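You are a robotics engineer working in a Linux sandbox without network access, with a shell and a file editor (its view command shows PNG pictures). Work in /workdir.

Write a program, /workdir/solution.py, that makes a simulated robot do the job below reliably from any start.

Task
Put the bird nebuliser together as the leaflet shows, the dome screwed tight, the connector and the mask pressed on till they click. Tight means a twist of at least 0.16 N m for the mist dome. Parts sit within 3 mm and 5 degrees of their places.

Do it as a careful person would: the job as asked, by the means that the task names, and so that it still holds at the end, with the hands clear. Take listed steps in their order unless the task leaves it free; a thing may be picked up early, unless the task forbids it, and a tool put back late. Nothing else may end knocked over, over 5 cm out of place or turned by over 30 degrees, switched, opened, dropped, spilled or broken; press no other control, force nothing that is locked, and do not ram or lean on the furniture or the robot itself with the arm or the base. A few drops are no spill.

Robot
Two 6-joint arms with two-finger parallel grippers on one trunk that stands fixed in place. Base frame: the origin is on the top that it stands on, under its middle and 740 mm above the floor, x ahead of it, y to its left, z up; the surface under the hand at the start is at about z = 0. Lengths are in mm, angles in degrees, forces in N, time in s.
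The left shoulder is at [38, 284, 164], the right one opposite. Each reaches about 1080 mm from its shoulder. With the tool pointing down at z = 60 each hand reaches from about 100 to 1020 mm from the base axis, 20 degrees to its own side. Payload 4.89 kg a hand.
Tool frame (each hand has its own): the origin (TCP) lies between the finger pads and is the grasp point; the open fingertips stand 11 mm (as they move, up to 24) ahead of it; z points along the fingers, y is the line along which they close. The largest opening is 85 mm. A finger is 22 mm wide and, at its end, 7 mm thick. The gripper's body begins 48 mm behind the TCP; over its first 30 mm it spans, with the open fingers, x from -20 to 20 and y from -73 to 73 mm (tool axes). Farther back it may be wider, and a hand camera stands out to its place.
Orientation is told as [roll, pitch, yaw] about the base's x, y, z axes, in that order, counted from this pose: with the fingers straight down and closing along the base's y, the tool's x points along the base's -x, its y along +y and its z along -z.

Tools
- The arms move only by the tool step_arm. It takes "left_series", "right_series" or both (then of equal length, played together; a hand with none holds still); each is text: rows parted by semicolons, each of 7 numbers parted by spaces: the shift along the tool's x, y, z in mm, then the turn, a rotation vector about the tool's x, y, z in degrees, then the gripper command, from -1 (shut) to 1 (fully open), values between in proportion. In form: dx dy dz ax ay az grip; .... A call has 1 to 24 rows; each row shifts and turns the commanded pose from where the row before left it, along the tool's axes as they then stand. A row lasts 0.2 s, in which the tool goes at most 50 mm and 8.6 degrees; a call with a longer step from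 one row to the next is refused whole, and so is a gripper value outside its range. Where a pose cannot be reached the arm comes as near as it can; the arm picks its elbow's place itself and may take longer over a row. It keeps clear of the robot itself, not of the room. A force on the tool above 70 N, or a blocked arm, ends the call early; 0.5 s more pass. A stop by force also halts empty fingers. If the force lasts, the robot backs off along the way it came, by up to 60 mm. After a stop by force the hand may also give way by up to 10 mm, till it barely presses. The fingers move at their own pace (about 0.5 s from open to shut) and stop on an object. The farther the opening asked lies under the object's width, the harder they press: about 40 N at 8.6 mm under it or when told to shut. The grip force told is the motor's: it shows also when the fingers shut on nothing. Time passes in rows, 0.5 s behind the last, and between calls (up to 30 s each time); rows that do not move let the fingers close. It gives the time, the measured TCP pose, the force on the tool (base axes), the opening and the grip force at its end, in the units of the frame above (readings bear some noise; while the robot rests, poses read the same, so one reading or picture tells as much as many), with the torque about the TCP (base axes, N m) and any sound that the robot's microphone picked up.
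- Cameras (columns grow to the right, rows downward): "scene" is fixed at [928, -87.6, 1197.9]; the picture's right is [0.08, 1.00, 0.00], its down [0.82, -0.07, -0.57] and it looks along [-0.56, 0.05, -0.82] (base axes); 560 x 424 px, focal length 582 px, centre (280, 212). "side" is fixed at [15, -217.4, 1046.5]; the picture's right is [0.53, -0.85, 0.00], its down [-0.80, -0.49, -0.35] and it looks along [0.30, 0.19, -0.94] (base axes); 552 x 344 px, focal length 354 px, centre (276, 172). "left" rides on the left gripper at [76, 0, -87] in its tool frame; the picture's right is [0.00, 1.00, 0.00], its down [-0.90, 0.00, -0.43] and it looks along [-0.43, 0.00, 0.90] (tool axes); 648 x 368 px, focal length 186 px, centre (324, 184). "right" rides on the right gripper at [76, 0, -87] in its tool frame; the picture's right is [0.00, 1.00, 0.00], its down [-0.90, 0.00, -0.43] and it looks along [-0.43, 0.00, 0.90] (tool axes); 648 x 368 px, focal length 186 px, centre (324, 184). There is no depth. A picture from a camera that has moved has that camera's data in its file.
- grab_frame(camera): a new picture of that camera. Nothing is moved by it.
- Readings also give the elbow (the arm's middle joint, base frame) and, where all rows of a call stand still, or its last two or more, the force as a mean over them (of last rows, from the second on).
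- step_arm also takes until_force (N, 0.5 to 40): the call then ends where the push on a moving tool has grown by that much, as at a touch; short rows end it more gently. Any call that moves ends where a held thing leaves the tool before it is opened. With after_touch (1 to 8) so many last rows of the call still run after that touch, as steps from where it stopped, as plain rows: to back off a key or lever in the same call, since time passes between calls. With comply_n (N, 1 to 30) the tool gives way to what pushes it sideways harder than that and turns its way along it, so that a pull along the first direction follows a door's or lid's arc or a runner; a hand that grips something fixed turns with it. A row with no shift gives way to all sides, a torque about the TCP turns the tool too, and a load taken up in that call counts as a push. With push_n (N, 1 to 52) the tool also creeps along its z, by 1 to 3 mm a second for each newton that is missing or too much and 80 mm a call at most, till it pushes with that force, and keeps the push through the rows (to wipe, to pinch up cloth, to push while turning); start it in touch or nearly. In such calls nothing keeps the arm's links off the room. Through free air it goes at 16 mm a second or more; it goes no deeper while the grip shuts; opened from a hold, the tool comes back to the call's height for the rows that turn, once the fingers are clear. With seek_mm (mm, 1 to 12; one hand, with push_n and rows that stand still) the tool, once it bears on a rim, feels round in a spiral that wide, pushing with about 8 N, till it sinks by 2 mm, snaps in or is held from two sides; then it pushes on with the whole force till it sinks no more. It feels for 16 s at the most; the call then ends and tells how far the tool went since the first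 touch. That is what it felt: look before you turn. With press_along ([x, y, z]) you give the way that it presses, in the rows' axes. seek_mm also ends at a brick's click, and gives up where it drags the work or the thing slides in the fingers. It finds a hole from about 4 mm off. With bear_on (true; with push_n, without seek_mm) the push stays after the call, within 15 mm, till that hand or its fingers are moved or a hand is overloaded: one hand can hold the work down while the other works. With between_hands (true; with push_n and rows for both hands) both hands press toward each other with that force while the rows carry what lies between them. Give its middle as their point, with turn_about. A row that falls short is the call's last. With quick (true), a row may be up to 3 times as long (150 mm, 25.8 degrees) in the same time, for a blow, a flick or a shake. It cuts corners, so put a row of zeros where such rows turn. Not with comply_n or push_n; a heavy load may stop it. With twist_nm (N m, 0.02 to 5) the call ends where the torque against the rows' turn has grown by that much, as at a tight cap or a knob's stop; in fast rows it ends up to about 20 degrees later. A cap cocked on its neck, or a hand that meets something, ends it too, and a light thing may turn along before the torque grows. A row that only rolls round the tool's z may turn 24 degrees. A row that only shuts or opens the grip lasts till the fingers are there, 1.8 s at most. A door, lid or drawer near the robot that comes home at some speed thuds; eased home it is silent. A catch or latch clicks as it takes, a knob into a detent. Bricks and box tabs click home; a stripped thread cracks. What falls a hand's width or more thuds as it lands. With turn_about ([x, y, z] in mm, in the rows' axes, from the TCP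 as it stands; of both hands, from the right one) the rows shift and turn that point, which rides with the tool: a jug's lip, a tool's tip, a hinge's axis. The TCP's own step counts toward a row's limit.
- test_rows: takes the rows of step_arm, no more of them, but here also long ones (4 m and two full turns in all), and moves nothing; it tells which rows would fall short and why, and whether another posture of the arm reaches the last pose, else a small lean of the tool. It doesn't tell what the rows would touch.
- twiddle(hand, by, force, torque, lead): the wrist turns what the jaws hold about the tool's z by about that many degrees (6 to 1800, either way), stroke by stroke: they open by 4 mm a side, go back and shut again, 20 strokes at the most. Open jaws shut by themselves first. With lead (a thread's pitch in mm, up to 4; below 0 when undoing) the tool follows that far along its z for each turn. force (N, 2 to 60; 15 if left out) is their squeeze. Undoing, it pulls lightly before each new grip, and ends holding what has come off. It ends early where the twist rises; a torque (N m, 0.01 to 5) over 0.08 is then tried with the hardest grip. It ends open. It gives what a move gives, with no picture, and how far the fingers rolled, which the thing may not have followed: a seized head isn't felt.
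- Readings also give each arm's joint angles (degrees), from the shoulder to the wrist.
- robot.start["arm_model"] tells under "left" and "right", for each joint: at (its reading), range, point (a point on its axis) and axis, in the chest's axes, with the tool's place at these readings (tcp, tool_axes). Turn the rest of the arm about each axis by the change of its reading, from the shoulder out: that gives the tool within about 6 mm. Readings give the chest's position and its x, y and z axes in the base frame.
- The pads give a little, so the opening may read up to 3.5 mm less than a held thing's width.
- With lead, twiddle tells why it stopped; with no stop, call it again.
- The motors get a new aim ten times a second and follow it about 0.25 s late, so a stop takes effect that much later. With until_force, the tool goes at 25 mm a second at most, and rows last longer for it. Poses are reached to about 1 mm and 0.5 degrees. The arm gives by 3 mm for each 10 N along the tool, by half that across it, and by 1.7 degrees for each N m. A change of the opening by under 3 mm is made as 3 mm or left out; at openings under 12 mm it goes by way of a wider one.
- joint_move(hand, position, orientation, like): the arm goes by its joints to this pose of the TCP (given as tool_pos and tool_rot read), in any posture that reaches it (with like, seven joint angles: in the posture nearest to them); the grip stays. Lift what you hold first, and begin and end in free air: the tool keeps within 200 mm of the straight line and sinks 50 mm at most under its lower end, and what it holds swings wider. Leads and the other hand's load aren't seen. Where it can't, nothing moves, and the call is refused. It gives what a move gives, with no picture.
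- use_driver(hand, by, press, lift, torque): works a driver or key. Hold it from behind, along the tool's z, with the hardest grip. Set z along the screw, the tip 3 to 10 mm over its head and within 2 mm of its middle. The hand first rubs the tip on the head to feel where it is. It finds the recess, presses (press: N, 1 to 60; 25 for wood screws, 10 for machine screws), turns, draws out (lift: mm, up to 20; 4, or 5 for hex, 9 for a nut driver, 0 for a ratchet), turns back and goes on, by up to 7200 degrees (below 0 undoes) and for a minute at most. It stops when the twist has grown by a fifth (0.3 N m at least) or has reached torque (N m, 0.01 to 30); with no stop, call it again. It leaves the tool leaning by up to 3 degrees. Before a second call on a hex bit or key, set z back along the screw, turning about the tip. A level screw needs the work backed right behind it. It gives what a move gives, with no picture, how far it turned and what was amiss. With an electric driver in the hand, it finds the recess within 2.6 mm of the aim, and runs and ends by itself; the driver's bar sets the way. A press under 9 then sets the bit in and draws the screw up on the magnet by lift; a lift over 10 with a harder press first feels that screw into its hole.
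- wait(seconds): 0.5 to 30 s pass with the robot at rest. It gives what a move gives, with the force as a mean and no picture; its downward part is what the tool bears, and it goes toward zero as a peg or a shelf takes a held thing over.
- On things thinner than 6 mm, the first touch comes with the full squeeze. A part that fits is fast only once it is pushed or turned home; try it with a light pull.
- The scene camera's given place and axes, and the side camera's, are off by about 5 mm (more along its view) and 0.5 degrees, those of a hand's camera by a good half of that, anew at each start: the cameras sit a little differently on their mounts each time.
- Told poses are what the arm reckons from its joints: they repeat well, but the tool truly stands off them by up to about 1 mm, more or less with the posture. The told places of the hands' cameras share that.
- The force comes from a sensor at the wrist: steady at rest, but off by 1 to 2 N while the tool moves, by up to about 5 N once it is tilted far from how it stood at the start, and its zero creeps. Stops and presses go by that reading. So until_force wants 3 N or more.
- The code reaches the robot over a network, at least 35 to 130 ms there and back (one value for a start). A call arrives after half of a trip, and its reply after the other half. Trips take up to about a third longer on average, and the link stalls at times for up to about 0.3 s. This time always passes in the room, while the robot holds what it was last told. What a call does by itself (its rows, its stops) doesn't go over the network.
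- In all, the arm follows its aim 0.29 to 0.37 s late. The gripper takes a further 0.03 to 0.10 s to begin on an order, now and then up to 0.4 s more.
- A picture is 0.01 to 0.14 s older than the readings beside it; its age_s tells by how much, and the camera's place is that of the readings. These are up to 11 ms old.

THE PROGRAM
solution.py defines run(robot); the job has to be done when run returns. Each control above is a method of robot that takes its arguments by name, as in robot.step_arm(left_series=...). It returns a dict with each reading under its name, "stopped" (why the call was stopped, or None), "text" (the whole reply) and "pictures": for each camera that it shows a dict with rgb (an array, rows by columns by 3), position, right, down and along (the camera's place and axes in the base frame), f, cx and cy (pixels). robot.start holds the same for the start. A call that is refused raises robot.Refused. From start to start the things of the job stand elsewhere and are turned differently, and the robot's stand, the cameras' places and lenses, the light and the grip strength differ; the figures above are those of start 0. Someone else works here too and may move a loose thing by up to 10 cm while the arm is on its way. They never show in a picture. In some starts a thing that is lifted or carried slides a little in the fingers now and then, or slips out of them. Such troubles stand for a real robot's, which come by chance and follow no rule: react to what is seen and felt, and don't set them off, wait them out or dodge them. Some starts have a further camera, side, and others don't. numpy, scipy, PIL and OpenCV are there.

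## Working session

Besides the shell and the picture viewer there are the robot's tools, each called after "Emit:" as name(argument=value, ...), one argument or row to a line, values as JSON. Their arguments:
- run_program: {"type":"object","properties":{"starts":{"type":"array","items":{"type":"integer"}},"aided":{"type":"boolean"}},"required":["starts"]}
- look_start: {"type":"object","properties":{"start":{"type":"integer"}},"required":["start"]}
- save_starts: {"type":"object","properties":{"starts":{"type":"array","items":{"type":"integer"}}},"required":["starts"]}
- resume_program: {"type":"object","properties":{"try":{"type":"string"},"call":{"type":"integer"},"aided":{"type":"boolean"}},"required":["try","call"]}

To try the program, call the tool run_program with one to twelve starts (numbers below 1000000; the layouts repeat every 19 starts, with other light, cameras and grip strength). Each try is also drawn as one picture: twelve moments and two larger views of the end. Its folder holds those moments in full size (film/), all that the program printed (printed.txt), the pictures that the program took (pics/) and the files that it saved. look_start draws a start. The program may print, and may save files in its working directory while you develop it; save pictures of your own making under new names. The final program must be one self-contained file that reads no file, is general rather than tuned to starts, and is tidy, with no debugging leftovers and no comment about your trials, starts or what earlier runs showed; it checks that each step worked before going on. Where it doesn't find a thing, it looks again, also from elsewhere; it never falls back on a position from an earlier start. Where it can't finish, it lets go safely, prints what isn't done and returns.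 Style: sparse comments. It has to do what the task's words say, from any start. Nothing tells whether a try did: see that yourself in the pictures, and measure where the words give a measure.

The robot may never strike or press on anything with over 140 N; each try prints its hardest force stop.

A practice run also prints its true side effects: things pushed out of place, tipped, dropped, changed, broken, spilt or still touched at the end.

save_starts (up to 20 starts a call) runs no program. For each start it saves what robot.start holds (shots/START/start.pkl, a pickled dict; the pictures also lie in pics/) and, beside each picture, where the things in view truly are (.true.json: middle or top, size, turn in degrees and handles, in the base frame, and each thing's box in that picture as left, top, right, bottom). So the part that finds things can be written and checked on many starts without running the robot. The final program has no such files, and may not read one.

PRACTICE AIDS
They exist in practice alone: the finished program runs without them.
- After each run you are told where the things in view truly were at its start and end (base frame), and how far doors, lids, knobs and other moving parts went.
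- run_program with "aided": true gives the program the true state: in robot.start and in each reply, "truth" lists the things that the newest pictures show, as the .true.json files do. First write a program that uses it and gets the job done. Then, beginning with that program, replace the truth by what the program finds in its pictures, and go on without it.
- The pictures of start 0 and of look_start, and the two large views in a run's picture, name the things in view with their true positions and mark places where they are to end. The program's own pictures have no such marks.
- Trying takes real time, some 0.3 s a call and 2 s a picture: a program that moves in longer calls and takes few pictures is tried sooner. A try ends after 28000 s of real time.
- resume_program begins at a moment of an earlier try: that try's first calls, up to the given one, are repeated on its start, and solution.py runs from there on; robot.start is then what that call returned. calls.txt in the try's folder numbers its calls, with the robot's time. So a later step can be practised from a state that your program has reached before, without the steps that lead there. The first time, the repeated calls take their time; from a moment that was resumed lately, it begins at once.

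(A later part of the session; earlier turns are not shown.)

Emit:
run_program(
  starts=[2,4,6,7,8,9,10,11,12,13,14,15],
  aided=true,
)

```text
start 2: the program ran to its end; ended at 475 s after 293 calls; force stops 0; side effects: none; picture: runs/023_start2/film.png
truly, at the start (base frame, mm): medicine cup middle [381.0, 181.0, 16.0], turned -77.0 degrees; mist baffle middle [357.0, -265.0, 13.0], turned 141.0 degrees; mist dome middle [289.0, -146.0, 29.0], turned -132.0 degrees; ribbed connector middle [408.0, 338.0, 15.0], turned -108.0 degrees; beak mask middle [411.0, -114.0, 30.0], turned 99.0 degrees; leaflet middle [573.0, -124.0, 133.0], turned -90.0 degrees
truly, at the end (base frame, mm): medicine cup middle [328.0, -40.0, 66.0], turned -108.0 degrees; mist baffle middle [328.0, -40.0, 88.0], turned -174.0 degrees; mist dome middle [328.0, -40.0, 91.0], turned -141.0 degrees; ribbed connector middle [328.0, -40.0, 140.0], turned 129.0 degrees; beak mask middle [328.0, -40.0, 181.0], turned 138.0 degrees
The medicine cup is in place.
The mist baffle is in place.
The mist dome is in place.
The ribbed connector is in place.
The beak mask is in place.

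start 4: the program ran to its end; ended at 272 s after 184 calls; force stops 0; side effects: none; picture: runs/023_start4/film.png
truly, at the start (base frame, mm): medicine cup middle [310.0, 183.0, 16.0], turned -20.0 degrees; mist baffle middle [392.0, -67.0, 13.0], turned -26.0 degrees; mist dome middle [352.0, -227.0, 29.0], turned 54.0 degrees; ribbed connector middle [235.0, -1.0, 15.0], turned 52.0 degrees; beak mask middle [180.0, -109.0, 30.0], turned 59.0 degrees; leaflet middle [608.0, -49.0, 133.0], turned -70.0 degrees
truly, at the end (base frame, mm): medicine cup middle [327.0, 10.0, 66.0], turned -21.0 degrees; mist baffle middle [327.0, 10.0, 88.0], turned -104.0 degrees; mist dome middle [328.0, 10.0, 91.0], turned -166.0 degrees; ribbed connector middle [235.0, -1.0, 15.0], turned 52.0 degrees; beak mask middle [180.0, -109.0, 30.0], turned 59.0 degrees; leaflet middle [608.0, -49.0, 133.0], turned -70.0 degrees
The medicine cup is in place.
The mist baffle is in place.
Trying again: step_arm was refused: row 1 steps farther than a row can; nothing moved.
Trying again: step_arm was refused: row 1 steps farther than a row can; nothing moved.
Trying again: step_arm was refused: row 1 steps farther than a row can; nothing moved.
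Trying again: step_arm was refused: row 1 steps farther than a row can; nothing moved.
Trying again: step_arm was refused: row 1 steps farther than a row can; nothing moved.
Stopped: the mist dome could not be fitted.
Not done: mist dome, ribbed connector, beak mask
Not done: the right hand has no clear way back.

start 6: the program ran to its end; ended at 638 s after 397 calls; force stops 0; side effects: none; picture: runs/023_start6/film.png
truly, at the start (base frame, mm): medicine cup middle [187.0, 284.0, 16.0], turned 142.0 degrees; mist baffle middle [341.0, -192.0, 13.0], turned -72.0 degrees; mist dome middle [337.0, -311.0, 29.0], turned 178.0 degrees; ribbed connector middle [114.0, 133.0, 15.0], turned -38.0 degrees; beak mask middle [175.0, -196.0, 30.0], turned 36.0 degrees; leaflet middle [520.0, 18.0, 133.0], turned -89.0 degrees; leaflet middle [848.0, 10.0, 133.0], turned 90.0 degrees
truly, at the end (base frame, mm): medicine cup middle [228.0, 10.0, 66.0], turned -7.0 degrees; mist baffle middle [228.0, 9.0, 88.0], turned -40.0 degrees; mist dome middle [228.0, 10.0, 91.0], turned -122.0 degrees; ribbed connector middle [228.0, 10.0, 140.0], turned -109.0 degrees; beak mask middle [228.0, 10.0, 181.0], turned 51.0 degrees
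The medicine cup is in place.
Trying again: the mist baffle is not where it was.
The mist baffle is in place.
The mist dome is in place.
Trying again: the ribbed connector does not go in.
The ribbed connector is in place.
The beak mask is in place.

start 7: the program ran to its end; ended at 539 s after 342 calls; force stops 0; side effects: none; picture: runs/023_start7/film.png
truly, at the start (base frame, mm): medicine cup middle [340.0, 220.0, 16.0], turned 156.0 degrees; mist baffle middle [286.0, 133.0, 13.0], turned -69.0 degrees; mist dome middle [380.0, -147.0, 29.0], turned -167.0 degrees; ribbed connector middle [219.0, 128.0, 15.0], turned 58.0 degrees; beak mask middle [165.0, -223.0, 30.0], turned 66.0 degrees; leaflet middle [545.0, -73.0, 133.0], turned -91.0 degrees
truly, at the end (base frame, mm): medicine cup middle [278.0, -41.0, 66.0], turned 128.0 degrees; mist baffle middle [278.0, -40.0, 88.0], turned -85.0 degrees; mist dome middle [278.0, -40.0, 91.0], turned -157.0 degrees; ribbed connector middle [278.0, -40.0, 140.0], turned 75.0 degrees; beak mask middle [278.0, -40.0, 181.0], turned 114.0 degrees
The medicine cup is in place.
The mist baffle is in place.
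The mist dome is in place.
Trying again: the ribbed connector does not go in.
The ribbed connector is in place.
The beak mask is in place.

start 8: the program ran to its end; ended at 510 s after 319 calls; force stops 0; side effects: none; picture: runs/023_start8/film.png
truly, at the start (base frame, mm): medicine cup middle [432.0, 297.0, 16.0], turned 123.0 degrees; mist baffle middle [358.0, -86.0, 13.0], turned 86.0 degrees; mist dome middle [434.0, 14.0, 29.0], turned 70.0 degrees; ribbed connector middle [434.0, 174.0, 15.0], turned 173.0 degrees; beak mask middle [424.0, -291.0, 30.0], turned 71.0 degrees; leaflet middle [611.0, 40.0, 133.0], turned -91.0 degrees
truly, at the end (base frame, mm): medicine cup middle [328.0, 60.0, 66.0], turned 94.0 degrees; mist baffle middle [328.0, 60.0, 88.0], turned 100.0 degrees; mist dome middle [328.0, 60.0, 91.0], turned -165.0 degrees; ribbed connector middle [328.0, 60.0, 140.0], turned 29.0 degrees; beak mask middle [328.0, 60.0, 181.0], turned 120.0 degrees
The medicine cup is in place.
The mist baffle is in place.
The mist dome is in place.
The ribbed connector is in place.
The beak mask is in place.

start 9: the program ran to its end; ended at 562 s after 349 calls; force stops 0; side effects: none; picture: runs/023_start9/film.png
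truly, at the start (base frame, mm): medicine cup middle [290.0, 195.0, 16.0], turned -48.0 degrees; mist baffle middle [287.0, -237.0, 13.0], turned 120.0 degrees; mist dome middle [79.0, -130.0, 29.0], turned -123.0 degrees; ribbed connector middle [132.0, 218.0, 15.0], turned 5.0 degrees; beak mask middle [446.0, -315.0, 30.0], turned 164.0 degrees; leaflet middle [465.0, 141.0, 133.0], turned -94.0 degrees
truly, at the end (base frame, mm): medicine cup middle [278.0, 10.0, 66.0], turned -75.0 degrees; mist baffle middle [277.0, 10.0, 88.0], turned 152.0 degrees; mist dome middle [278.0, 10.0, 91.0], turned 118.0 degrees; ribbed connector middle [278.0, 10.0, 140.0], turned 19.0 degrees; beak mask middle [278.0, 10.0, 181.0], turned -150.0 degrees
The medicine cup is in place.
The mist baffle is in place.
Trying again: the mist dome is not where it was.
The mist dome is in place.
Trying again: the ribbed connector does not go in.
The ribbed connector is in place.
The beak mask is in place.

start 10: the program ran to its end; ended at 653 s after 416 calls; force stops 0; side effects: none; picture: runs/023_start10/film.png
truly, at the start (base frame, mm): medicine cup middle [425.0, 146.0, 16.0], turned -85.0 degrees; mist baffle middle [111.0, 1.0, 13.0], turned 52.0 degrees; mist dome middle [322.0, -186.0, 29.0], turned -163.0 degrees; ribbed connector middle [197.0, 105.0, 15.0], turned -50.0 degrees; beak mask middle [205.0, -312.0, 30.0], turned -58.0 degrees; leaflet middle [606.0, 119.0, 133.0], turned -98.0 degrees
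truly, at the end (base frame, mm): medicine cup middle [328.0, 10.0, 66.0], turned -122.0 degrees; mist baffle middle [327.0, 10.0, 88.0], turned -173.0 degrees; mist dome middle [328.0, 10.0, 91.0], turned -177.0 degrees; ribbed connector middle [328.0, 10.0, 140.0], turned -105.0 degrees; beak mask middle [328.0, 10.0, 181.0], turned 76.0 degrees
The medicine cup is in place.
The mist baffle is in place.
Trying again: the mist dome is not carried as planned (stopped in row 4 (right hand): the held thing left the tool; the commanded pose is now the measured one).
The mist dome is in place.
Trying again: the ribbed connector has shifted in the fingers.
Trying again: the left hand did not arrive (stopped in row 12 (left hand): the held thing left the tool; the commanded pose is now the measured one).
The ribbed connector is in place.
The beak mask is in place.

start 11: the program ran to its end; ended at 547 s after 340 calls; force stops 0; side effects: none; picture: runs/023_start11/film.png
truly, at the start (base frame, mm): medicine cup middle [340.0, 379.0, 16.0], turned -95.0 degrees; mist baffle middle [117.0, -130.0, 13.0], turned -126.0 degrees; mist dome middle [83.0, 96.0, 29.0], turned 111.0 degrees; ribbed connector middle [204.0, 298.0, 15.0], turned -179.0 degrees; beak mask middle [290.0, -22.0, 30.0], turned -20.0 degrees; leaflet middle [516.0, 42.0, 133.0], turned -81.0 degrees; leaflet middle [848.0, 60.0, 133.0], turned 90.0 degrees
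truly, at the end (base frame, mm): medicine cup middle [229.0, 60.0, 66.0], turned -151.0 degrees; mist dome middle [228.0, 60.0, 91.0], turned -121.0 degrees; ribbed connector middle [228.0, 60.0, 140.0], turned 170.0 degrees; beak mask middle [228.0, 60.0, 181.0], turned 33.0 degrees
The medicine cup is in place.
Trying again: the mist baffle is not where it was.
The mist baffle is in place.
Trying again: step_arm was refused: row 1 steps farther than a row can; nothing moved.
The mist dome is in place.
The ribbed connector is in place.
The beak mask is in place.

start 12: the program ran to its end; ended at 483 s after 326 calls; force stops 0; side effects: none; picture: runs/023_start12/film.png
truly, at the start (base frame, mm): medicine cup middle [435.0, 290.0, 16.0], turned -164.0 degrees; mist baffle middle [546.0, -81.0, 13.0], turned -3.0 degrees; mist dome middle [229.0, 9.0, 29.0], turned -27.0 degrees; ribbed connector middle [179.0, 357.0, 15.0], turned -164.0 degrees; beak mask middle [388.0, -47.0, 30.0], turned -88.0 degrees; leaflet middle [593.0, 219.0, 133.0], turned -91.0 degrees
truly, at the end (base frame, mm): medicine cup middle [328.0, 110.0, 66.0], turned 162.0 degrees; mist baffle middle [328.0, 111.0, 88.0], turned 25.0 degrees; mist dome middle [328.0, 110.0, 91.0], turned -118.0 degrees; ribbed connector middle [330.0, 109.0, 144.0], turned 172.0 degrees; beak mask middle [388.0, -47.0, 30.0], turned -88.0 degrees
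The medicine cup is in place.
The mist baffle is in place.
The mist dome is in place.
Trying again: the ribbed connector does not click.
Trying again: the ribbed connector is not to be seen.
Trying again: the ribbed connector is not to be seen.
Trying again: the ribbed connector is not to be seen.
Stopped: the ribbed connector could not be fitted.
Not done: ribbed connector, beak mask

start 13: the program ran to its end; ended at 548 s after 349 calls; force stops 0; side effects: none; picture: runs/023_start13/film.png
truly, at the start (base frame, mm): medicine cup middle [309.0, -116.0, 16.0], turned 54.0 degrees; mist baffle middle [98.0, -278.0, 13.0], turned 102.0 degrees; mist dome middle [86.0, -150.0, 29.0], turned -99.0 degrees; ribbed connector middle [82.0, 101.0, 15.0], turned 0.0 degrees; beak mask middle [283.0, -246.0, 30.0], turned 147.0 degrees; leaflet middle [493.0, -149.0, 133.0], turned -92.0 degrees
truly, at the end (base frame, mm): medicine cup middle [228.0, -40.0, 66.0], turned 115.0 degrees; mist baffle middle [229.0, -40.0, 88.0], turned -147.0 degrees; mist dome middle [228.0, -40.0, 91.0], turned 75.0 degrees; ribbed connector middle [228.0, -40.0, 140.0], turned 131.0 degrees; beak mask middle [228.0, -40.0, 181.0], turned -179.0 degrees
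The medicine cup is in place.
The mist baffle is in place.
Trying again: the left hand did not arrive (stopped in row 5 (left hand): the held thing left the tool; the commanded pose is now the measured one).
The mist dome is in place.
The ribbed connector is in place.
The beak mask is in place.

start 14: the program ran to its end; ended at 672 s after 386 calls; force stops 0; side effects: none; picture: runs/023_start14/film.png
truly, at the start (base frame, mm): medicine cup middle [424.0, 174.0, 16.0], turned -148.0 degrees; mist baffle middle [206.0, 138.0, 13.0], turned -130.0 degrees; mist dome middle [419.0, -78.0, 29.0], turned 157.0 degrees; ribbed connector middle [151.0, 270.0, 15.0], turned 36.0 degrees; beak mask middle [305.0, -83.0, 30.0], turned 163.0 degrees; leaflet middle [612.0, 103.0, 133.0], turned -84.0 degrees
truly, at the end (base frame, mm): medicine cup middle [328.0, 60.0, 66.0], turned 169.0 degrees; mist baffle middle [329.0, 60.0, 88.0], turned -115.0 degrees; mist dome middle [328.0, 60.0, 91.0], turned -133.0 degrees; ribbed connector middle [328.0, 60.0, 140.0], turned -153.0 degrees; beak mask middle [328.0, 60.0, 181.0], turned 177.0 degrees
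The medicine cup is in place.
The mist baffle is in place.
The mist dome is in place.
Trying again: the ribbed connector does not go in.
The ribbed connector is in place.
The beak mask is in place.

start 15: the program ran to its end; ended at 517 s after 324 calls; force stops 0; side effects: none; picture: runs/023_start15/film.png
truly, at the start (base frame, mm): medicine cup middle [345.0, 277.0, 16.0], turned -101.0 degrees; mist baffle middle [216.0, -140.0, 13.0], turned -129.0 degrees; mist dome middle [415.0, -67.0, 29.0], turned -85.0 degrees; ribbed connector middle [261.0, 245.0, 15.0], turned 101.0 degrees; beak mask middle [433.0, 49.0, 30.0], turned -76.0 degrees; leaflet middle [619.0, 47.0, 133.0], turned -97.0 degrees
truly, at the end (base frame, mm): medicine cup middle [328.0, 60.0, 66.0], turned -174.0 degrees; mist baffle middle [328.0, 60.0, 88.0], turned -108.0 degrees; mist dome middle [328.0, 60.0, 91.0], turned -131.0 degrees; ribbed connector middle [328.0, 60.0, 140.0], turned 131.0 degrees; beak mask middle [328.0, 60.0, 181.0], turned 58.0 degrees
Trying again: the medicine cup is not where it was.
The medicine cup is in place.
The mist baffle is in place.
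The mist dome is in place.
The ribbed connector is in place.
The beak mask is in place.
```

```bash
cd /workdir; for s in 4 11; do echo == $s; grep -vE 'identify|pic v' runs/023_start$s/log.txt | grep -B7 -m1 REFUSED | cut -c1-330; done; grep -h twid runs/02[23]*/log.txt | sed -E 's/.*lead.: 3\}//' | cut -c1-260 | sed 's/the twist at the wrist rose to the torque asked for/TQ/'
```

```text
== 4
    level 61.1 (0.0s)
#167 t196 step r  [321.3, 6.4, 97.8] [-0.3, -40.1, 35.1] F [0.34, -0.67, -0.24] w 72.8 0.1  
#168 t197 step r  [291.1, -14.4, 141.8] [0.3, -39.9, 35.2] F [0.4, -0.6, -0.3] w 72.8 0.1  
#170 t200 step r  [327.4, 10.4, 180.6] [-0.1, 0.2, 89.9] F [0.1, 0.1, -0.1] w 75.9 0.0  
#171 t204 step r {'until_force': 8} [327.3, 10.0, 98.0] [-0.1, 0.2, 89.8] F [-0.2, 0.0, 0.1] w 75.9 0.0  
#172 t269 twid r {'by': 1260, 'force': 20, 'torque': 0.35, 'lead': 3} [327.3, 10.2, 90.2] [-0.2, 0.1, -109.6] F [-0.13, 0.14, -0.16] w 69.9 0.0  {'fingers rolled': 1100.0, 'strokes': 7}
#173 t271 step r  [327.8, 8.7, 90.2] [-0.3, 0.1, -132.7] F [-0.4, -0.2, 0.2] w 75.1 0.1  {'right hand out of reach, approached as far as the arm can': 'row 5 (row 5: joint 6 at its end (1 is at the shoulder); short by 2.0 mm and 6.0 degrees)'}
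#174 REFUSED step_arm row 1 steps farther than a row can; nothing moved
== 11
#173 t213 step l  [85.4, 90.2, 39.0] [-0.1, -5.0, -68.2] F [-1.12, 0.64, 3.9] w 56.8 40.5  
#174 t215 step l  [85.0, 90.4, 93.0] [-0.1, -5.0, -68.2] F [-1.2, 0.7, -0.4] w 56.8 40.5  
#176 t219 step l  [135.7, -126.3, 72.9] [0.2, -4.9, -119.9] F [-0.8, 0.5, 0.6] w 56.8 40.6  
#177 t222 step l {'until_force': 5} [135.4, -127.3, 38.9] [0.2, -4.9, -119.9] F [-0.8, -0.4, 1.0] w 56.8 40.4 UF 
#178 t223 step l  [135.5, -127.3, 38.9] [-0.3, -4.7, -119.9] F [-0.58, 0.29, 0.7] w 73.7 0.0  
#179 t225 step l  [138.1, -122.6, 93.5] [-0.3, -4.7, -119.9] F [-0.9, -0.9, 0.3] w 73.7 0.0  
#181 t227 step l  [141.5, -127.7, 361.2] [-0.2, -4.7, -119.9] F [-0.4, 0.2, -0.2] w 73.7 0.1  {'left hand out of reach, approached as far as the arm can': 'row 7 (row 7: the arm would meet the other arm; short by 20.0 mm and 0.0 degrees)'}
#182 REFUSED step_arm row 1 steps farther than a row can; nothing moved
 [327.6, -39.5, 92.5] [-0.2, 0.2, -46.4] F [-0.3, 0.48, 0.5] w 70.7 0.0 TQ {'fingers rolled': 1052.0, 'strokes': 8}
 [328.1, -39.7, 93.0] [0.0, 0.2, 84.8] F [-0.05, 0.7, 0.37] w 71.0 0.1 TQ {'fingers rolled': 1.0, 'strokes': 2}
 [277.6, 60.6, 92.3] [-0.2, 0.3, -38.4] F [-0.1, -0.27, 0.03] w 70.7 0.1 TQ {'fingers rolled': 1036.0, 'strokes': 8}
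 [278.4, 60.8, 93.5] [0.0, 0.3, 84.7] F [-0.75, -0.64, 0.37] w 70.1 0.1 TQ {'fingers rolled': 0.0, 'strokes': 2}
 [327.3, 10.6, 91.5] [-0.3, -0.1, -48.3] F [-0.35, 0.13, -0.02] w 69.9 0.1 TQ {'fingers rolled': 1045.0, 'strokes': 8}
 [327.5, 10.9, 92.9] [0.1, -0.1, 83.6] F [-0.26, 0.11, -0.18] w 70.7 0.1 TQ {'fingers rolled': 0.0, 'strokes': 2}
 [328.6, 59.7, 92.8] [-0.1, 0.6, -37.4] F [-0.35, -0.09, -0.66] w 69.8 0.1 TQ {'fingers rolled': 1039.0, 'strokes': 8}
 [328.3, 60.7, 93.4] [0.0, 0.1, 84.7] F [-0.44, 0.17, -0.53] w 70.9 0.1 TQ {'fingers rolled': 0.0, 'strokes': 2}
 [327.8, 10.3, 92.6] [-0.2, 0.0, -44.1] F [0.33, -0.07, 0.01] w 70.8 0.2 TQ {'fingers rolled': 1046.0, 'strokes': 8}
 [327.9, 10.3, 93.1] [0.1, 0.0, 86.4] F [0.63, 0.32, 0.26] w 70.4 0.0 TQ {'fingers rolled': 0.0, 'strokes': 2}
 [228.2, 60.0, 90.8] [-0.2, 0.0, -35.6] F [-0.7, -0.61, -0.01] w 69.6 0.1 TQ {'fingers rolled': 1033.0, 'strokes': 8}
 [228.6, 60.7, 91.1] [0.0, 0.0, 82.6] F [-0.23, 0.22, 0.55] w 70.8 0.1 TQ {'fingers rolled': 0.0, 'strokes': 2}
 [327.8, 110.2, 92.5] [0.0, 0.2, -38.0] F [-0.25, -0.23, -0.56] w 70.0 0.1 TQ {'fingers rolled': 1037.0, 'strokes': 8}
 [328.0, 110.0, 92.7] [0.0, 0.1, 86.3] F [-0.43, 0.14, -0.39] w 70.8 0.0 TQ {'fingers rolled': 0.0, 'strokes': 2}
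 [228.0, -39.8, 92.5] [0.1, 0.2, -134.5] F [-0.29, 0.12, 0.17] w 70.4 0.0 TQ {'fingers rolled': 1055.0, 'strokes': 8}
 [228.0, -39.8, 93.3] [0.1, -0.2, -2.4] F [-0.13, -0.06, 0.1] w 70.0 0.0 TQ {'fingers rolled': 0.0, 'strokes': 2}
 [328.4, 60.3, 93.6] [0.0, 0.4, -38.2] F [0.06, -0.45, 1.01] w 70.5 0.1 TQ {'fingers rolled': 1034.0, 'strokes': 8}
 [328.3, 60.9, 94.0] [0.0, 0.0, 85.3] F [0.16, -0.44, 0.85] w 70.5 0.1 TQ {'fingers rolled': 0.0, 'strokes': 2}
 [327.4, 60.2, 94.2] [0.1, -0.8, -36.8] F [0.01, 0.55, 0.15] w 70.5 0.0 TQ {'fingers rolled': 1031.0, 'strokes': 8}
 [327.5, 60.1, 95.1] [0.1, 0.1, 85.5] F [-0.34, 0.15, -0.31] w 71.2 0.1 TQ {'fingers rolled': 0.0, 'strokes': 2}
 [327.7, -40.0, 95.1] [-0.1, -0.1, -44.2] F [0.4, 0.7, 0.89] w 70.0 0.0 TQ {'fingers rolled': 1052.0, 'strokes': 8}
 [327.8, -40.0, 95.6] [0.1, -0.2, 88.0] F [-0.09, 0.57, -0.02] w 69.5 0.2 TQ {'fingers rolled': 0.0, 'strokes': 2}
 [327.3, 10.2, 90.2] [-0.2, 0.1, -109.6] F [-0.13, 0.14, -0.16] w 69.9 0.0  {'fingers rolled': 1100.0, 'strokes': 7}
 [227.8, 10.4, 92.4] [-0.9, -0.3, -37.5] F [-0.57, -0.13, 0.04] w 69.7 0.0 TQ {'fingers rolled': 1033.0, 'strokes': 8}
 [228.2, 10.1, 92.4] [0.0, -0.3, 86.9] F [-0.42, -0.06, 0.44] w 69.7 0.0 TQ {'fingers rolled': 0.0, 'strokes': 2}
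 [277.4, -40.0, 92.3] [0.3, -0.5, -44.6] F [0.01, 0.38, -0.54] w 70.7 0.1 TQ {'hardest press of base, trunk or arm so far': '73 N', 'stops so far': 6, 'fingers rolled': 1050.0, 'strokes': 8}
 [277.6, -39.9, 92.7] [0.1, -0.4, 86.2] F [0.16, 0.24, -0.57] w 70.7 0.1 TQ {'hardest press of base, trunk or arm so far': '73 N', 'stops so far': 6, 'fingers rolled': 0.0, 'strokes': 2}
 [328.0, 60.0, 91.8] [0.0, 0.3, -36.9] F [0.3, 0.02, 0.45] w 69.5 0.0 TQ {'fingers rolled': 1034.0, 'strokes': 8}
 [328.2, 59.6, 92.2] [0.1, -0.1, 85.4] F [0.01, 0.28, 0.39] w 70.0 0.2 TQ {'fingers rolled': 0.0, 'strokes': 2}
 [277.9, 10.4, 94.6] [0.0, 0.3, -38.6] F [-0.67, 0.16, 0.54] w 70.8 0.1 TQ {'fingers rolled': 1035.0, 'strokes': 8}
 [278.0, 11.2, 95.1] [0.1, -0.2, 87.2] F [-0.31, 0.48, 0.53] w 70.5 0.1 TQ {'fingers rolled': 0.0, 'strokes': 2}
```

```bash
cd /workdir; for s in 6 12; do echo == $s; grep -vE 'identify|pic v' runs/023_start$s/log.txt | sed -n '/in_hand nector/,/>>>/p' | head -34 | sed -E 's/; the commanded pose is now the measured one//; s/stopped in row . \([a-z]* hand\): //' | cut -c1-250; done
```

```text
== 6
    in_hand nector moved [-0.25  0.55 -0.12] turn 0.5 share 0.92 -> [229.4    9.83 173.49] lean 0.7 dir -20 TRUE [228.0, 10.0, 173.0] tilt 0 yaw 150.0 z [144.0, 201.0] (0.0s)
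#262 t424 step l  [215.6, 17.1, 169.2] [-0.3, -60.4, -29.6] F [1.5, 0.2, 0.7] w 29.9 46.2  
    level 136.2 (0.0s)
#263 t426 step l {'until_force': 5} [215.3, 16.8, 155.8] [-0.4, -60.6, -29.4] F [1.5, 0.2, 0.9] w 29.9 46.8 UF 
    level 122.8 (0.0s)
#264 t427 step l {'until_force': 8} [215.2, 16.8, 155.0] [0.3, -60.9, -30.5] F [1.4, -0.2, 1.1] w 29.9 46.8 UF 
    level 122.1 (0.0s)
#265 t434 step l {'push_n': 12, 'seek_mm': 4} [214.6, 17.0, 149.4] [0.5, -62.0, -30.0] F [0.58, 0.35, 8.63] w 29.9 46.6 it sank and bears again, or is held from two sides {'the left tool went since the first touch': [-0.5, 0.1, -5.7]}
    level 116.8 (0.0s)
#266 t436 step l  [214.9, 16.9, 176.7] [0.5, -62.0, -30.0] F [1.6, 0.2, -0.1] w 29.9 46.3  
#268 t437 step l  [215.1, 16.9, 176.9] [0.3, -60.5, -30.4] F [1.5, 0.4, 0.4] w 29.9 46.4  
    in_hand nector moved [-0.03  0.1  -0.  ] turn -0.0 share 0.92 -> [228.64   9.42 172.76] lean 0.2 dir -101 TRUE [227.0, 10.0, 172.0] tilt 1 yaw 150.0 z [144.0, 200.0] (0.0s)
#271 t439 step l  [215.2, 16.8, 169.5] [0.3, -60.5, -30.4] F [1.1, 0.6, 0.4] w 29.9 46.5  
    level 136.5 (0.0s)
#272 t441 step l {'until_force': 5} [215.6, 16.5, 156.3] [0.3, -60.5, -30.4] F [1.0, 0.1, 0.9] w 29.9 46.7 UF 
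    level 123.3 (0.0s)
#273 t443 step l {'until_force': 8} [215.3, 16.7, 152.7] [0.2, -60.6, -30.2] F [-0.2, 1.4, -5.8] w 29.9 46.7 UF 
    level 119.8 (0.0s)
#274 t449 step l {'push_n': 12, 'seek_mm': 4} [215.0, 17.7, 149.2] [-1.6, -62.2, -28.8] F [-2.1, 0.72, 8.35] w 29.9 46.5 it sank and bears again, or is held from two sides {'the left tool went since the first touch': [-0.2, 0.8, -3.2]}
    level 116.7 (0.0s)
#275 t450 step l  [215.5, 17.4, 177.1] [-1.6, -62.2, -28.8] F [1.6, -0.2, 0.0] w 29.9 46.5  
#277 t452 step l  [215.7, 17.1, 177.1] [0.0, -60.7, -30.3] F [1.1, 0.1, 0.5] w 29.9 46.8  
    in_hand nector moved [-0.02 -0.02 -0.03] turn 0.0 share 0.92 -> [229.14   9.81 173.55] lean 0.1 dir 180 TRUE [228.0, 10.0, 172.0] tilt 1 yaw 150.0 z [144.0, 201.0] (0.1s)
#280 t454 step l  [215.7, 17.1, 169.4] [0.0, -60.8, -30.3] F [1.2, 0.1, 0.7] w 29.9 46.2  
    level 136.6 (0.0s)
#281 t456 step l {'until_force': 5} [215.4, 17.2, 155.5] [0.1, -60.7, -29.8] F [0.9, -0.3, 0.7] w 29.9 46.3 UF 
    level 122.6 (0.0s)
#282 t458 step l {'until_force': 8} [215.3, 17.3, 155.4] [-0.3, -60.7, -29.5] F [1.7, -0.2, 1.0] w 29.9 46.1 UF 
    level 122.5 (0.0s)
#283 t465 step l {'push_n': 12, 'seek_mm': 4} [215.0, 17.9, 149.7] [-0.6, -62.4, -30.9] F [1.96, -0.46, 8.38] w 29.9 46.2 it sank and bears again, or is held from two sides {'the left tool went since the first touch': [-0.3, 0.4, -5.6]}
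    level 117.3 (0.0s)
#284 t466 step l  [215.4, 17.7, 177.0] [-0.8, -62.3, -30.7] F [1.4, 0.1, 0.0] w 29.9 46.1  
>>> Trying again: the ribbed connector does not go in. [536s]
    in_hand nector moved [0.05 0.88 0.26] turn 0.8 share 0.96 -> [230.85  10.78 173.43] lean 1.1 dir -36 TRUE [230.0, 11.0, 174.0] tilt 0 yaw -108.0 z [146.0, 202.0] (0.0s)
== 12
    in_hand nector moved [-0.83 -0.04 -0.36] turn 0.4 share 0.93 -> [329.18 109.73 172.42] lean 0.3 dir -16 TRUE [329.0, 110.0, 173.0] tilt 0 yaw 172.0 z [144.0, 201.0] (0.0s)
#257 t408 step l  [315.0, 114.7, 172.6] [0.0, -50.1, -19.9] F [-0.2, 0.8, 1.0] w 29.1 46.9  
    level 135.7 (0.0s)
#258 t410 step l {'until_force': 5} [315.8, 114.6, 159.8] [-0.1, -50.3, -19.9] F [-0.8, 0.6, 0.3] w 29.1 46.1 UF 
    level 122.9 (0.0s)
#259 t411 step l {'until_force': 8} [315.1, 114.8, 157.4] [0.0, -50.3, -19.9] F [-0.5, 0.5, -4.9] w 29.1 46.4 UF 
    level 120.5 (0.0s)
#260 t420 step l {'push_n': 12, 'seek_mm': 4} [313.9, 115.0, 151.9] [0.8, -53.5, -20.6] F [-1.44, 0.68, 8.5] w 29.1 46.0 it sank and bears again, or is held from two sides {'the left tool went since the first touch': [-1.2, 0.1, -4.3]}
    level 115.8 (0.0s)
#261 t421 step l  [313.9, 115.0, 152.0] [0.8, -53.6, -20.7] F [-0.68, 0.48, 0.95] w 46.5 0.0  
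#262 t423 step l  [295.3, 121.1, 166.6] [0.8, -53.6, -20.7] F [-0.6, 0.0, 0.2] w 46.5 0.1  {'left hand out of reach, approached as far as the arm can': "row 3 (row 3: the arm would meet the robot's body; short by 8.0 mm and 0.0 degrees)"}
#264 t426 step l  [327.5, 109.7, 216.2] [0.1, 0.2, -30.1] F [-0.4, 0.4, -0.1] w 0.0 24.4  
#265 t427 step l  [327.9, 109.9, 205.2] [0.2, 0.1, -30.1] F [-0.4, 0.4, 0.1] w 0.0 25.0  
#266 t429 step l {'until_force': 6} [328.1, 109.7, 198.2] [0.2, 0.1, -30.1] F [-0.2, 1.0, 1.0] w 0.0 36.6 UF 
#267 t430 step l {'push_n': 14} [328.6, 109.4, 197.8] [0.2, 0.0, -30.1] F [-1.37, 1.52, 11.77] w 0.0 36.7  
#268 t431 step l {'push_n': 22} [328.7, 109.4, 197.7] [0.2, 0.1, -30.1] F [-3.5, 3.12, 19.63] w 0.0 36.6  
#269 t433 step l {'push_n': 30} [328.8, 109.4, 197.5] [0.2, 0.1, -30.1] F [-4.27, 4.37, 28.91] w 0.0 36.6  
#270 t434 step l {'push_n': 38} [328.8, 109.5, 197.4] [0.3, 0.0, -30.1] F [-4.51, 5.15, 36.34] w 0.0 36.8  
#271 t435 step l {'push_n': 45} [328.7, 109.5, 197.2] [0.3, 0.0, -30.1] F [-5.3, 5.97, 43.78] w 0.0 36.9  
#272 t437 step l {'push_n': 52} [328.9, 109.8, 196.8] [0.3, 0.0, -30.1] F [-6.22, 6.89, 50.03] w 0.0 36.8  
#273 t438 step l {'push_n': 52} [329.0, 109.9, 196.7] [0.3, 0.0, -30.1] F [-6.39, 7.11, 51.64] w 0.0 36.4  
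#274 t440 step l  [328.1, 109.8, 231.7] [0.1, 0.0, -30.1] F [0.0, 0.5, -0.6] w 0.0 24.4  
>>> Trying again: the ribbed connector does not click. [490s]
```

```bash
cd /workdir && ls dev runs | head -80 && wc -l dev/p*.py && cat dev/build.py && cat dev/p1_base.py dev/p3_arm.py
```

```text
dev:
__pycache__
ba0.py
basic.py
brief.sh
build.py
cal0_left.npy
cal0_right.npy
exp.py
geo.py
geo2.py
last.sh
layouts.pkl
load.py
mc.py
mont.py
p1_base.py
p2_see.py
p3_arm.py
p4_rig.py
p5_plan.py
p6_eyes.py
p7_job.py
side_ortho.py
spy.py

runs:
002_start1
003_start0
004_start0
005_start0
006_start0
007_start0
008_start0
009_start0
010_start0
011_start0
012_start0
013_start0
014_start0
015_start0
016_start0
017_start0
017_start1
017_start2
017_start3
017_start4
017_start5
017_start6
017_start7
017_start8
017_start9
018_start10
018_start11
018_start12
018_start13
018_start14
018_start15
018_start16
018_start17
018_start18
019_start1
020_start1
021_start1
022_start0
022_start2
022_start3
022_start4
022_start5
022_start6
023_start10
023_start11
023_start12
023_start13
023_start14
023_start15
023_start2
023_start4
023_start6
023_start7
  155 dev/p1_base.py
  362 dev/p2_see.py
  155 dev/p3_arm.py
  160 dev/p4_rig.py
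  199 dev/p5_plan.py
  136 dev/p6_eyes.py
  291 dev/p7_job.py
 1458 total
import sys
src=''.join(open('/workdir/dev/%s.py'%f).read().rstrip('\n')+'\n\n' for f in ('p1_base','p3_arm','p2_see','p4_rig','p5_plan','p6_eyes','p7_job')).rstrip('\n')+'\n'
if 'final' not in sys.argv:
    src+='''

import sys; sys.path.insert(0,'/workdir/dev')
import spy as _spy
_run = run
def run(robot):
    robot = _spy.instrument(globals(), robot)
'''+(open(sys.argv[1]).read() if len(sys.argv)>1 else '    _run(robot)\n')
open('/workdir/solution.py','w').write(src)
compile(src,'solution.py','exec'); print(len(src.splitlines()),'lines')
"""Assembles the bird nebuliser: cup, baffle, dome (screwed), connector and mask (clicked on)."""
import functools
import itertools
import math
from dataclasses import dataclass, field, replace

import cv2
import numpy as np
from scipy import ndimage
from scipy.optimize import least_squares
from scipy.spatial.transform import Rotation

X, Y, Z = np.eye(3)
DOWN = np.diag([-1.0, 1.0, -1.0])
HANDS = ("left", "right")
SIDE = {"left": 1, "right": -1}
OTHER = {"left": "right", "right": "left"}


class Trouble(Exception):
    """A step did not work; the caller may look again and retry."""


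def unit(v):
    v = np.asarray(v, float)
    return v / np.maximum(np.linalg.norm(v, axis=-1, keepdims=True), 1e-9)


def spin(axis, degrees):
    return Rotation.from_rotvec(unit(axis) * math.radians(degrees)).as_matrix()


def angle(a, b):
    return math.degrees(math.acos(np.clip(unit(a) @ unit(b), -1, 1)))


def swing(a, b):
    """The least rotation that takes direction a to direction b."""
    axis = np.cross(a, b)
    if np.linalg.norm(axis) < 1e-9:
        axis = across(a)[0]
    return spin(axis, angle(a, b))


def across(axis):
    u = unit(np.cross(axis, Y if abs(axis[1]) < 0.9 else X))
    return u, np.cross(axis, u)


def heading(degrees):
    return np.array([math.cos(math.radians(degrees)), math.sin(math.radians(degrees)), 0.0])


@dataclass
class Pose:
    p: np.ndarray
    R: np.ndarray

    def __matmul__(self, other):
        if isinstance(other, Pose):
            return Pose(self.p + self.R @ other.p, self.R @ other.R)
        return np.asarray(other) @ self.R.T + self.p

    def inv(self):
        return Pose(-self.R.T @ self.p, self.R.T)

    def shifted(self, by):
        return Pose(self.p + by, self.R)

    def turned(self, R, about):
        return Pose(about + R @ (self.p - about), R @ self.R)

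    def toward(self, other, share):
        turn = Rotation.from_matrix(self.R.T @ other.R).as_rotvec()
        return Pose(self.p + share * (other.p - self.p),
                    self.R @ Rotation.from_rotvec(share * turn).as_matrix())

    @property
    def axis(self):
        return self.R[:, 2]


def upright(p, axis=Z):
    return Pose(np.array(p, float), swing(Z, axis))


def pointing_down(p, yaw=0.0, pitch=0.0):
    return Pose(np.array(p, float), spin(Z, yaw) @ spin(Y, pitch) @ DOWN)


# ---------------------------------------------------------------- the kit, in mm

RING = np.array([heading(a) for a in range(0, 360, 10)])


@dataclass(frozen=True)
class Part:
    name: str
    bands: tuple    # convex stretches from the bottom up, each as (radius, height) circles
    tint: str       # the colour that it is found by
    tones: tuple    # how strongly each band shows that colour
    grips: tuple    # width, lowest and highest level of stretches for the pads; the first one seats it
    seat: float     # level of its bottom when assembled
    mouth: float    # level of its bottom where it first meets what takes it
    rests: tuple    # leans of its axis in which it can lie still
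    window: tuple = None    # an opening in one end: its radius, outer and inner level, and tone

    @property
    def circles(self):
        return np.array([circle for band in self.bands for circle in band], float)

    @property
    def length(self):
        return self.circles[:, 1].max()

    @property
    def radius(self):
        return self.circles[:, 0].max()

    def middle(self, pose):
        return pose @ (self.length / 2 * Z)

    def lowest(self, pose):
        r, h = self.circles.T
        up = pose.axis[2]
        return pose.p[2] + (h * up - r * math.sqrt(max(1 - up * up, 0))).min()

    def resting(self, spot, axis, level=0.0):
        """Its pose with its middle over the spot and its lowest point at the level."""
        pose = upright(np.array([spot[0], spot[1], 0.0]) - self.length / 2 * axis, axis)
        return pose.shifted((level - self.lowest(pose)) * Z)

    def points(self):
        return np.concatenate([r * RING[::4] + h * Z for r, h in self.circles])


CUP = Part("medicine cup", (((18, 0), (19, 1.3), (19, 32)),),
           "orange", (1,), ((38, 17, 32), (38, 0, 32)), 50, 65.3, (0, 90, 180))
BAFFLE = Part("mist baffle", (((14, 0), (15.3, 2), (15.3, 6.3)), ((19, 6.3), (19, 10.6)), ((9, 10.6), (9, 24.3))),
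              "green", (1, 1, 1), ((17.5, 12.5, 24.5), (38, 0, 10.5)), 75, 82, (0, 126, 180))
DOME = Part("mist dome", (((29.2, 0), (29.4, 15)), ((28.3, 15), (28.5, 44), (14.4, 56.5), (14.4, 58)),
                          ((10.9, 58), (10.9, 72.3), (10, 73.6))),
            "sky", (1, 0.5, 0.5), ((57, 12, 44), (22, 60, 73)), 54, 62.6, (0, 90, 122), (27, 0, 0, 0.5))
CONNECTOR = Part("ribbed connector", (((14.9, 0), (14.8, 40.5), (11, 43)), ((11, 43), (11, 54.5), (10, 56))),
                 "blue", (1, 1), ((30, 10, 41), (22, 44, 56)), 112, 128, (0, 90, 180))
MASK = Part("beak mask", (((15, 0), (15, 20)), ((15, 20), (28, 50), (28, 53.6)), ((28.9, 53.6), (28.9, 57.3))),
            "black", (0, 0, 1), ((57.5, 42, 58), (30, 0, 18)), 152, 167, (0, 76, 180), (10.9, 57.3, 53.8, 0))
PARTS = (CUP, BAFFLE, DOME, CONNECTOR, MASK)

DECK = 50.0
NECK_RADIUS = 25.0
CASE = ((-59, -53, 0), (59, 104, DECK))
SHEET_UP = np.array([0.5, 0.0, 0.866])
TABLE = ((-150, -690), (800, 690))


# ---------------------------------------------------------------- arms and clearance

class Arm:
    """Kinematics of one six-joint arm, elbow up; the left one mirrors the right."""
    UPPER, FORE, OFFSET, WRIST, TOOL = 425.0, 392.0, 134.0, 100.0, 242.0

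    def __init__(self, start, hand):
        model = start["arm_model"][hand]
        self.flip = np.array([1.0, -1.0 if hand == "left" else 1.0, 1.0])
        self.base = (np.array(start["chest position"]) + model["point"][0]) * self.flip
        limits = np.delete(np.array(model["range"]), 2, axis=0)
        self.low, self.high = limits[:, 0] + 3, limits[:, 1] - 3
        self.low[4], self.high[4] = 12, 168

    def joints(self, pose):
        x, z = pose.R[:, 0] * self.flip, pose.axis * self.flip
        c = pose.p * self.flip - self.TOOL * z - self.base
        radius = math.hypot(c[0], c[1])
        if radius < self.OFFSET + 20:
            return None
        q1 = math.atan2(c[1], c[0]) - math.asin(self.OFFSET / radius)
        out = heading(math.degrees(q1))
        side = np.cross(Z, out)
        q5 = math.acos(np.clip(z @ side, -1, 1))
        pitch = math.atan2(-z @ out, -z[2])
        r, h = c @ out - self.WRIST * math.cos(pitch), c[2] + self.WRIST * math.sin(pitch)
        bend = (r * r + h * h - self.UPPER ** 2 - self.FORE ** 2) / (2 * self.UPPER * self.FORE)
        if abs(bend) > 0.97:
            return None
        q3 = math.acos(bend)
        q2 = math.atan2(r, h) - math.atan2(self.FORE * math.sin(q3), self.UPPER + self.FORE * bend)
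        d = math.cos(pitch) * out - math.sin(pitch) * Z
        q6 = math.atan2(x @ np.cross(d, z), -x @ d)
        q = np.degrees([q1, q2, q3, q2 + q3 - pitch, q5, q6])
        return q if (q > self.low).all() and (q < self.high).all() else None

    def chain(self, qs):
        """Tool places, tool axes and the links as (end, end, radius) for rows of joint angles."""
        q1, q2, q3, q4, q5, q6 = np.radians(np.atleast_2d(qs)).T[:, :, None]
        out = np.cos(q1) * X + np.sin(q1) * Y
        side = np.cross(Z, out)
        elbow = self.base + self.UPPER * (np.sin(q2) * out + np.cos(q2) * Z)
        wrist = elbow + self.FORE * (np.sin(q2 + q3) * out + np.cos(q2 + q3) * Z)
        pitch = q2 + q3 - q4
        d = np.cos(pitch) * out - np.sin(pitch) * Z
        z = np.cos(q5) * side - np.sin(q5) * (np.sin(pitch) * out + np.cos(pitch) * Z)
        x = np.sin(q6) * np.cross(d, z) - np.cos(q6) * d
        knee = wrist + self.OFFSET * side
        centre = knee + self.WRIST * d
        base = self.base + 0 * out
        links = [(base * [1, 1, 0], base, 72), (base, base + 150 * side, 62),
                 (base + 138 * side, elbow + 138 * side, 52), (elbow + 150 * side, elbow, 60),
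                 (elbow + 7 * side, wrist + 7 * side, 43), (wrist - 10 * side, knee, 43),
                 (knee - 20 * d, centre, 42), (centre - 28 * z, centre + 100 * z, 41)]
        x, z = x * self.flip, z * self.flip
        return ((centre * self.flip + self.TOOL * z), np.stack([x, np.cross(z, x), z], axis=-1),
                [(a * self.flip, b * self.flip, r) for a, b, r in links])


def tip_reach(opening):
    """How far the fingertips stand ahead of the TCP."""
    return float(np.interp(opening, [0, 20, 40, 60, 75, 85], [24.4, 24.2, 22.6, 19.2, 15.0, 11.0]))


def hand_boxes(opening):
    tip, pad = tip_reach(opening), opening / 2
    boxes = [((-20, -32, -104), (20, 32, -48)), ((-54, -20, -120), (-28, 20, -83)),
             ((64, -22, -117), (100, 22, -83)), ((36, -10, -126), (66, 10, -104))]
    for s in (-1, 1):
        boxes += [((-11, s * pad, tip - 12), (11, s * (pad + 8), tip)),
                  ((-11, s * pad, tip - 38), (11, s * (pad + 14), tip - 8)),
                  ((-18, s * (pad + 2), tip - 56), (18, s * (pad + 32), tip - 39)),
                  ((-18, s * 30, -94), (18, s * max(66, pad + 28), tip - 62))]
    return [(np.array(a, float), np.array(b, float)) for a, b in boxes]


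@functools.lru_cache(maxsize=64)
def hand_points(opening):
    """Points over the gripper and its camera, in the tool's frame."""
    points = []
    for a, b in hand_boxes(opening):
        counts = np.ceil(abs(b - a) / 16).astype(int) + 1
        grid = np.array(list(np.ndindex(*counts)))
        rim = ((grid == 0) | (grid == counts - 1)).sum(1) >= 2
        points.append(a + (b - a) * grid[rim] / (counts - 1))
    points.append([38 * heading(a) - h * Z for a in range(0, 360, 30) for h in (104, 125)])
    return np.concatenate(points)


def rod(a, b, radius):
    a, b = np.array(a, float), np.array(b, float)

    def distance(points):
        v, d = points - a, b - a
        t = np.clip((v * d).sum(-1) / (d * d).sum(-1), 0, 1)
        return np.linalg.norm(v - t[..., None] * d, axis=-1) - radius
    return distance


def outside(excess):
    return np.linalg.norm(np.maximum(excess, 0), axis=-1) + np.minimum(excess.max(-1), 0)


def block(pose, low, high):
    back, low, high = pose.inv(), np.array(low), np.array(high)
    return lambda points: outside(abs(back @ points - (low + high) / 2) - (high - low) / 2)


def drum(pose, radius, low, high):
    def distance(points):
        v = points - pose.p
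        h = v @ pose.axis
        r = np.sqrt(np.maximum((v * v).sum(-1) - h * h, 0))
        return outside(np.stack([r - radius, abs(h - (low + high) / 2) - (high - low) / 2], -1))
    return distance


def stand(pose):
    """The leaflet on its stand; the pose is the middle of the sheet's lower edge."""
    box, lean = block(pose, (0, -212, 0), (195, 212, 268)), pose.R @ unit(np.cross(SHEET_UP, Y))
    return lambda points: np.maximum(box(points), (points - pose.p) @ lean)


ORIGIN = upright([0, 0, 0])
MAST = [drum(ORIGIN, 50, 0, 85), block(ORIGIN, (-112, -31, 80), (77, 31, 104)),
        rod((0, 0, 100), (-225, 0, 1100), 20)]


def clearance(arm, qs, tool_points, solids, floor=0.0):
    """The least gap between the arm, at each of these joint angles, and anything else; exact up to 30 mm."""
    p, R, links = arm.chain(qs)
    hand = tool_points @ R.transpose(0, 2, 1) + p[:, None]
    middle = (tool_points.min(0) + tool_points.max(0)) / 2
    middles, size = p + R @ middle, np.linalg.norm(tool_points - middle, axis=1).max()
    balls, radii, counts = [], [], [0]
    for a, b, r in links[5:] + links[2:5]:
        shares = np.linspace(0, 1, 2 + int(np.linalg.norm(b[0] - a[0]) / 35))[:, None]
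        balls.append(a[:, None] + shares * (b - a)[:, None])
        radii += [r] * len(shares)
        counts.append(len(radii))
    balls, radii, wrist = np.concatenate(balls, axis=1), np.array(radii), slice(counts[3])
    gap = np.minimum(hand[..., 2].min(1), (balls[..., 2] - radii).min(1)) - floor
    for solid in solids:
        gap = np.minimum(gap, (solid(balls) - radii).min(1))
        near = solid(middles) < size + 30
        if near.any():
            gap[near] = np.minimum(gap[near], solid(hand[near]).min(1))
    for i, (a, b, r) in enumerate(links[:5]):
        if i < 4:
            gap = np.minimum(gap, (rod(a[:, None], b[:, None], r)(balls[:, wrist]) - radii[wrist]).min(1))
        near = rod(a, b, r)(middles) < size + 30
        if near.any():
            gap[near] = np.minimum(gap[near], rod(a[near, None], b[near, None], r)(hand[near]).min(1))
    return gap
```

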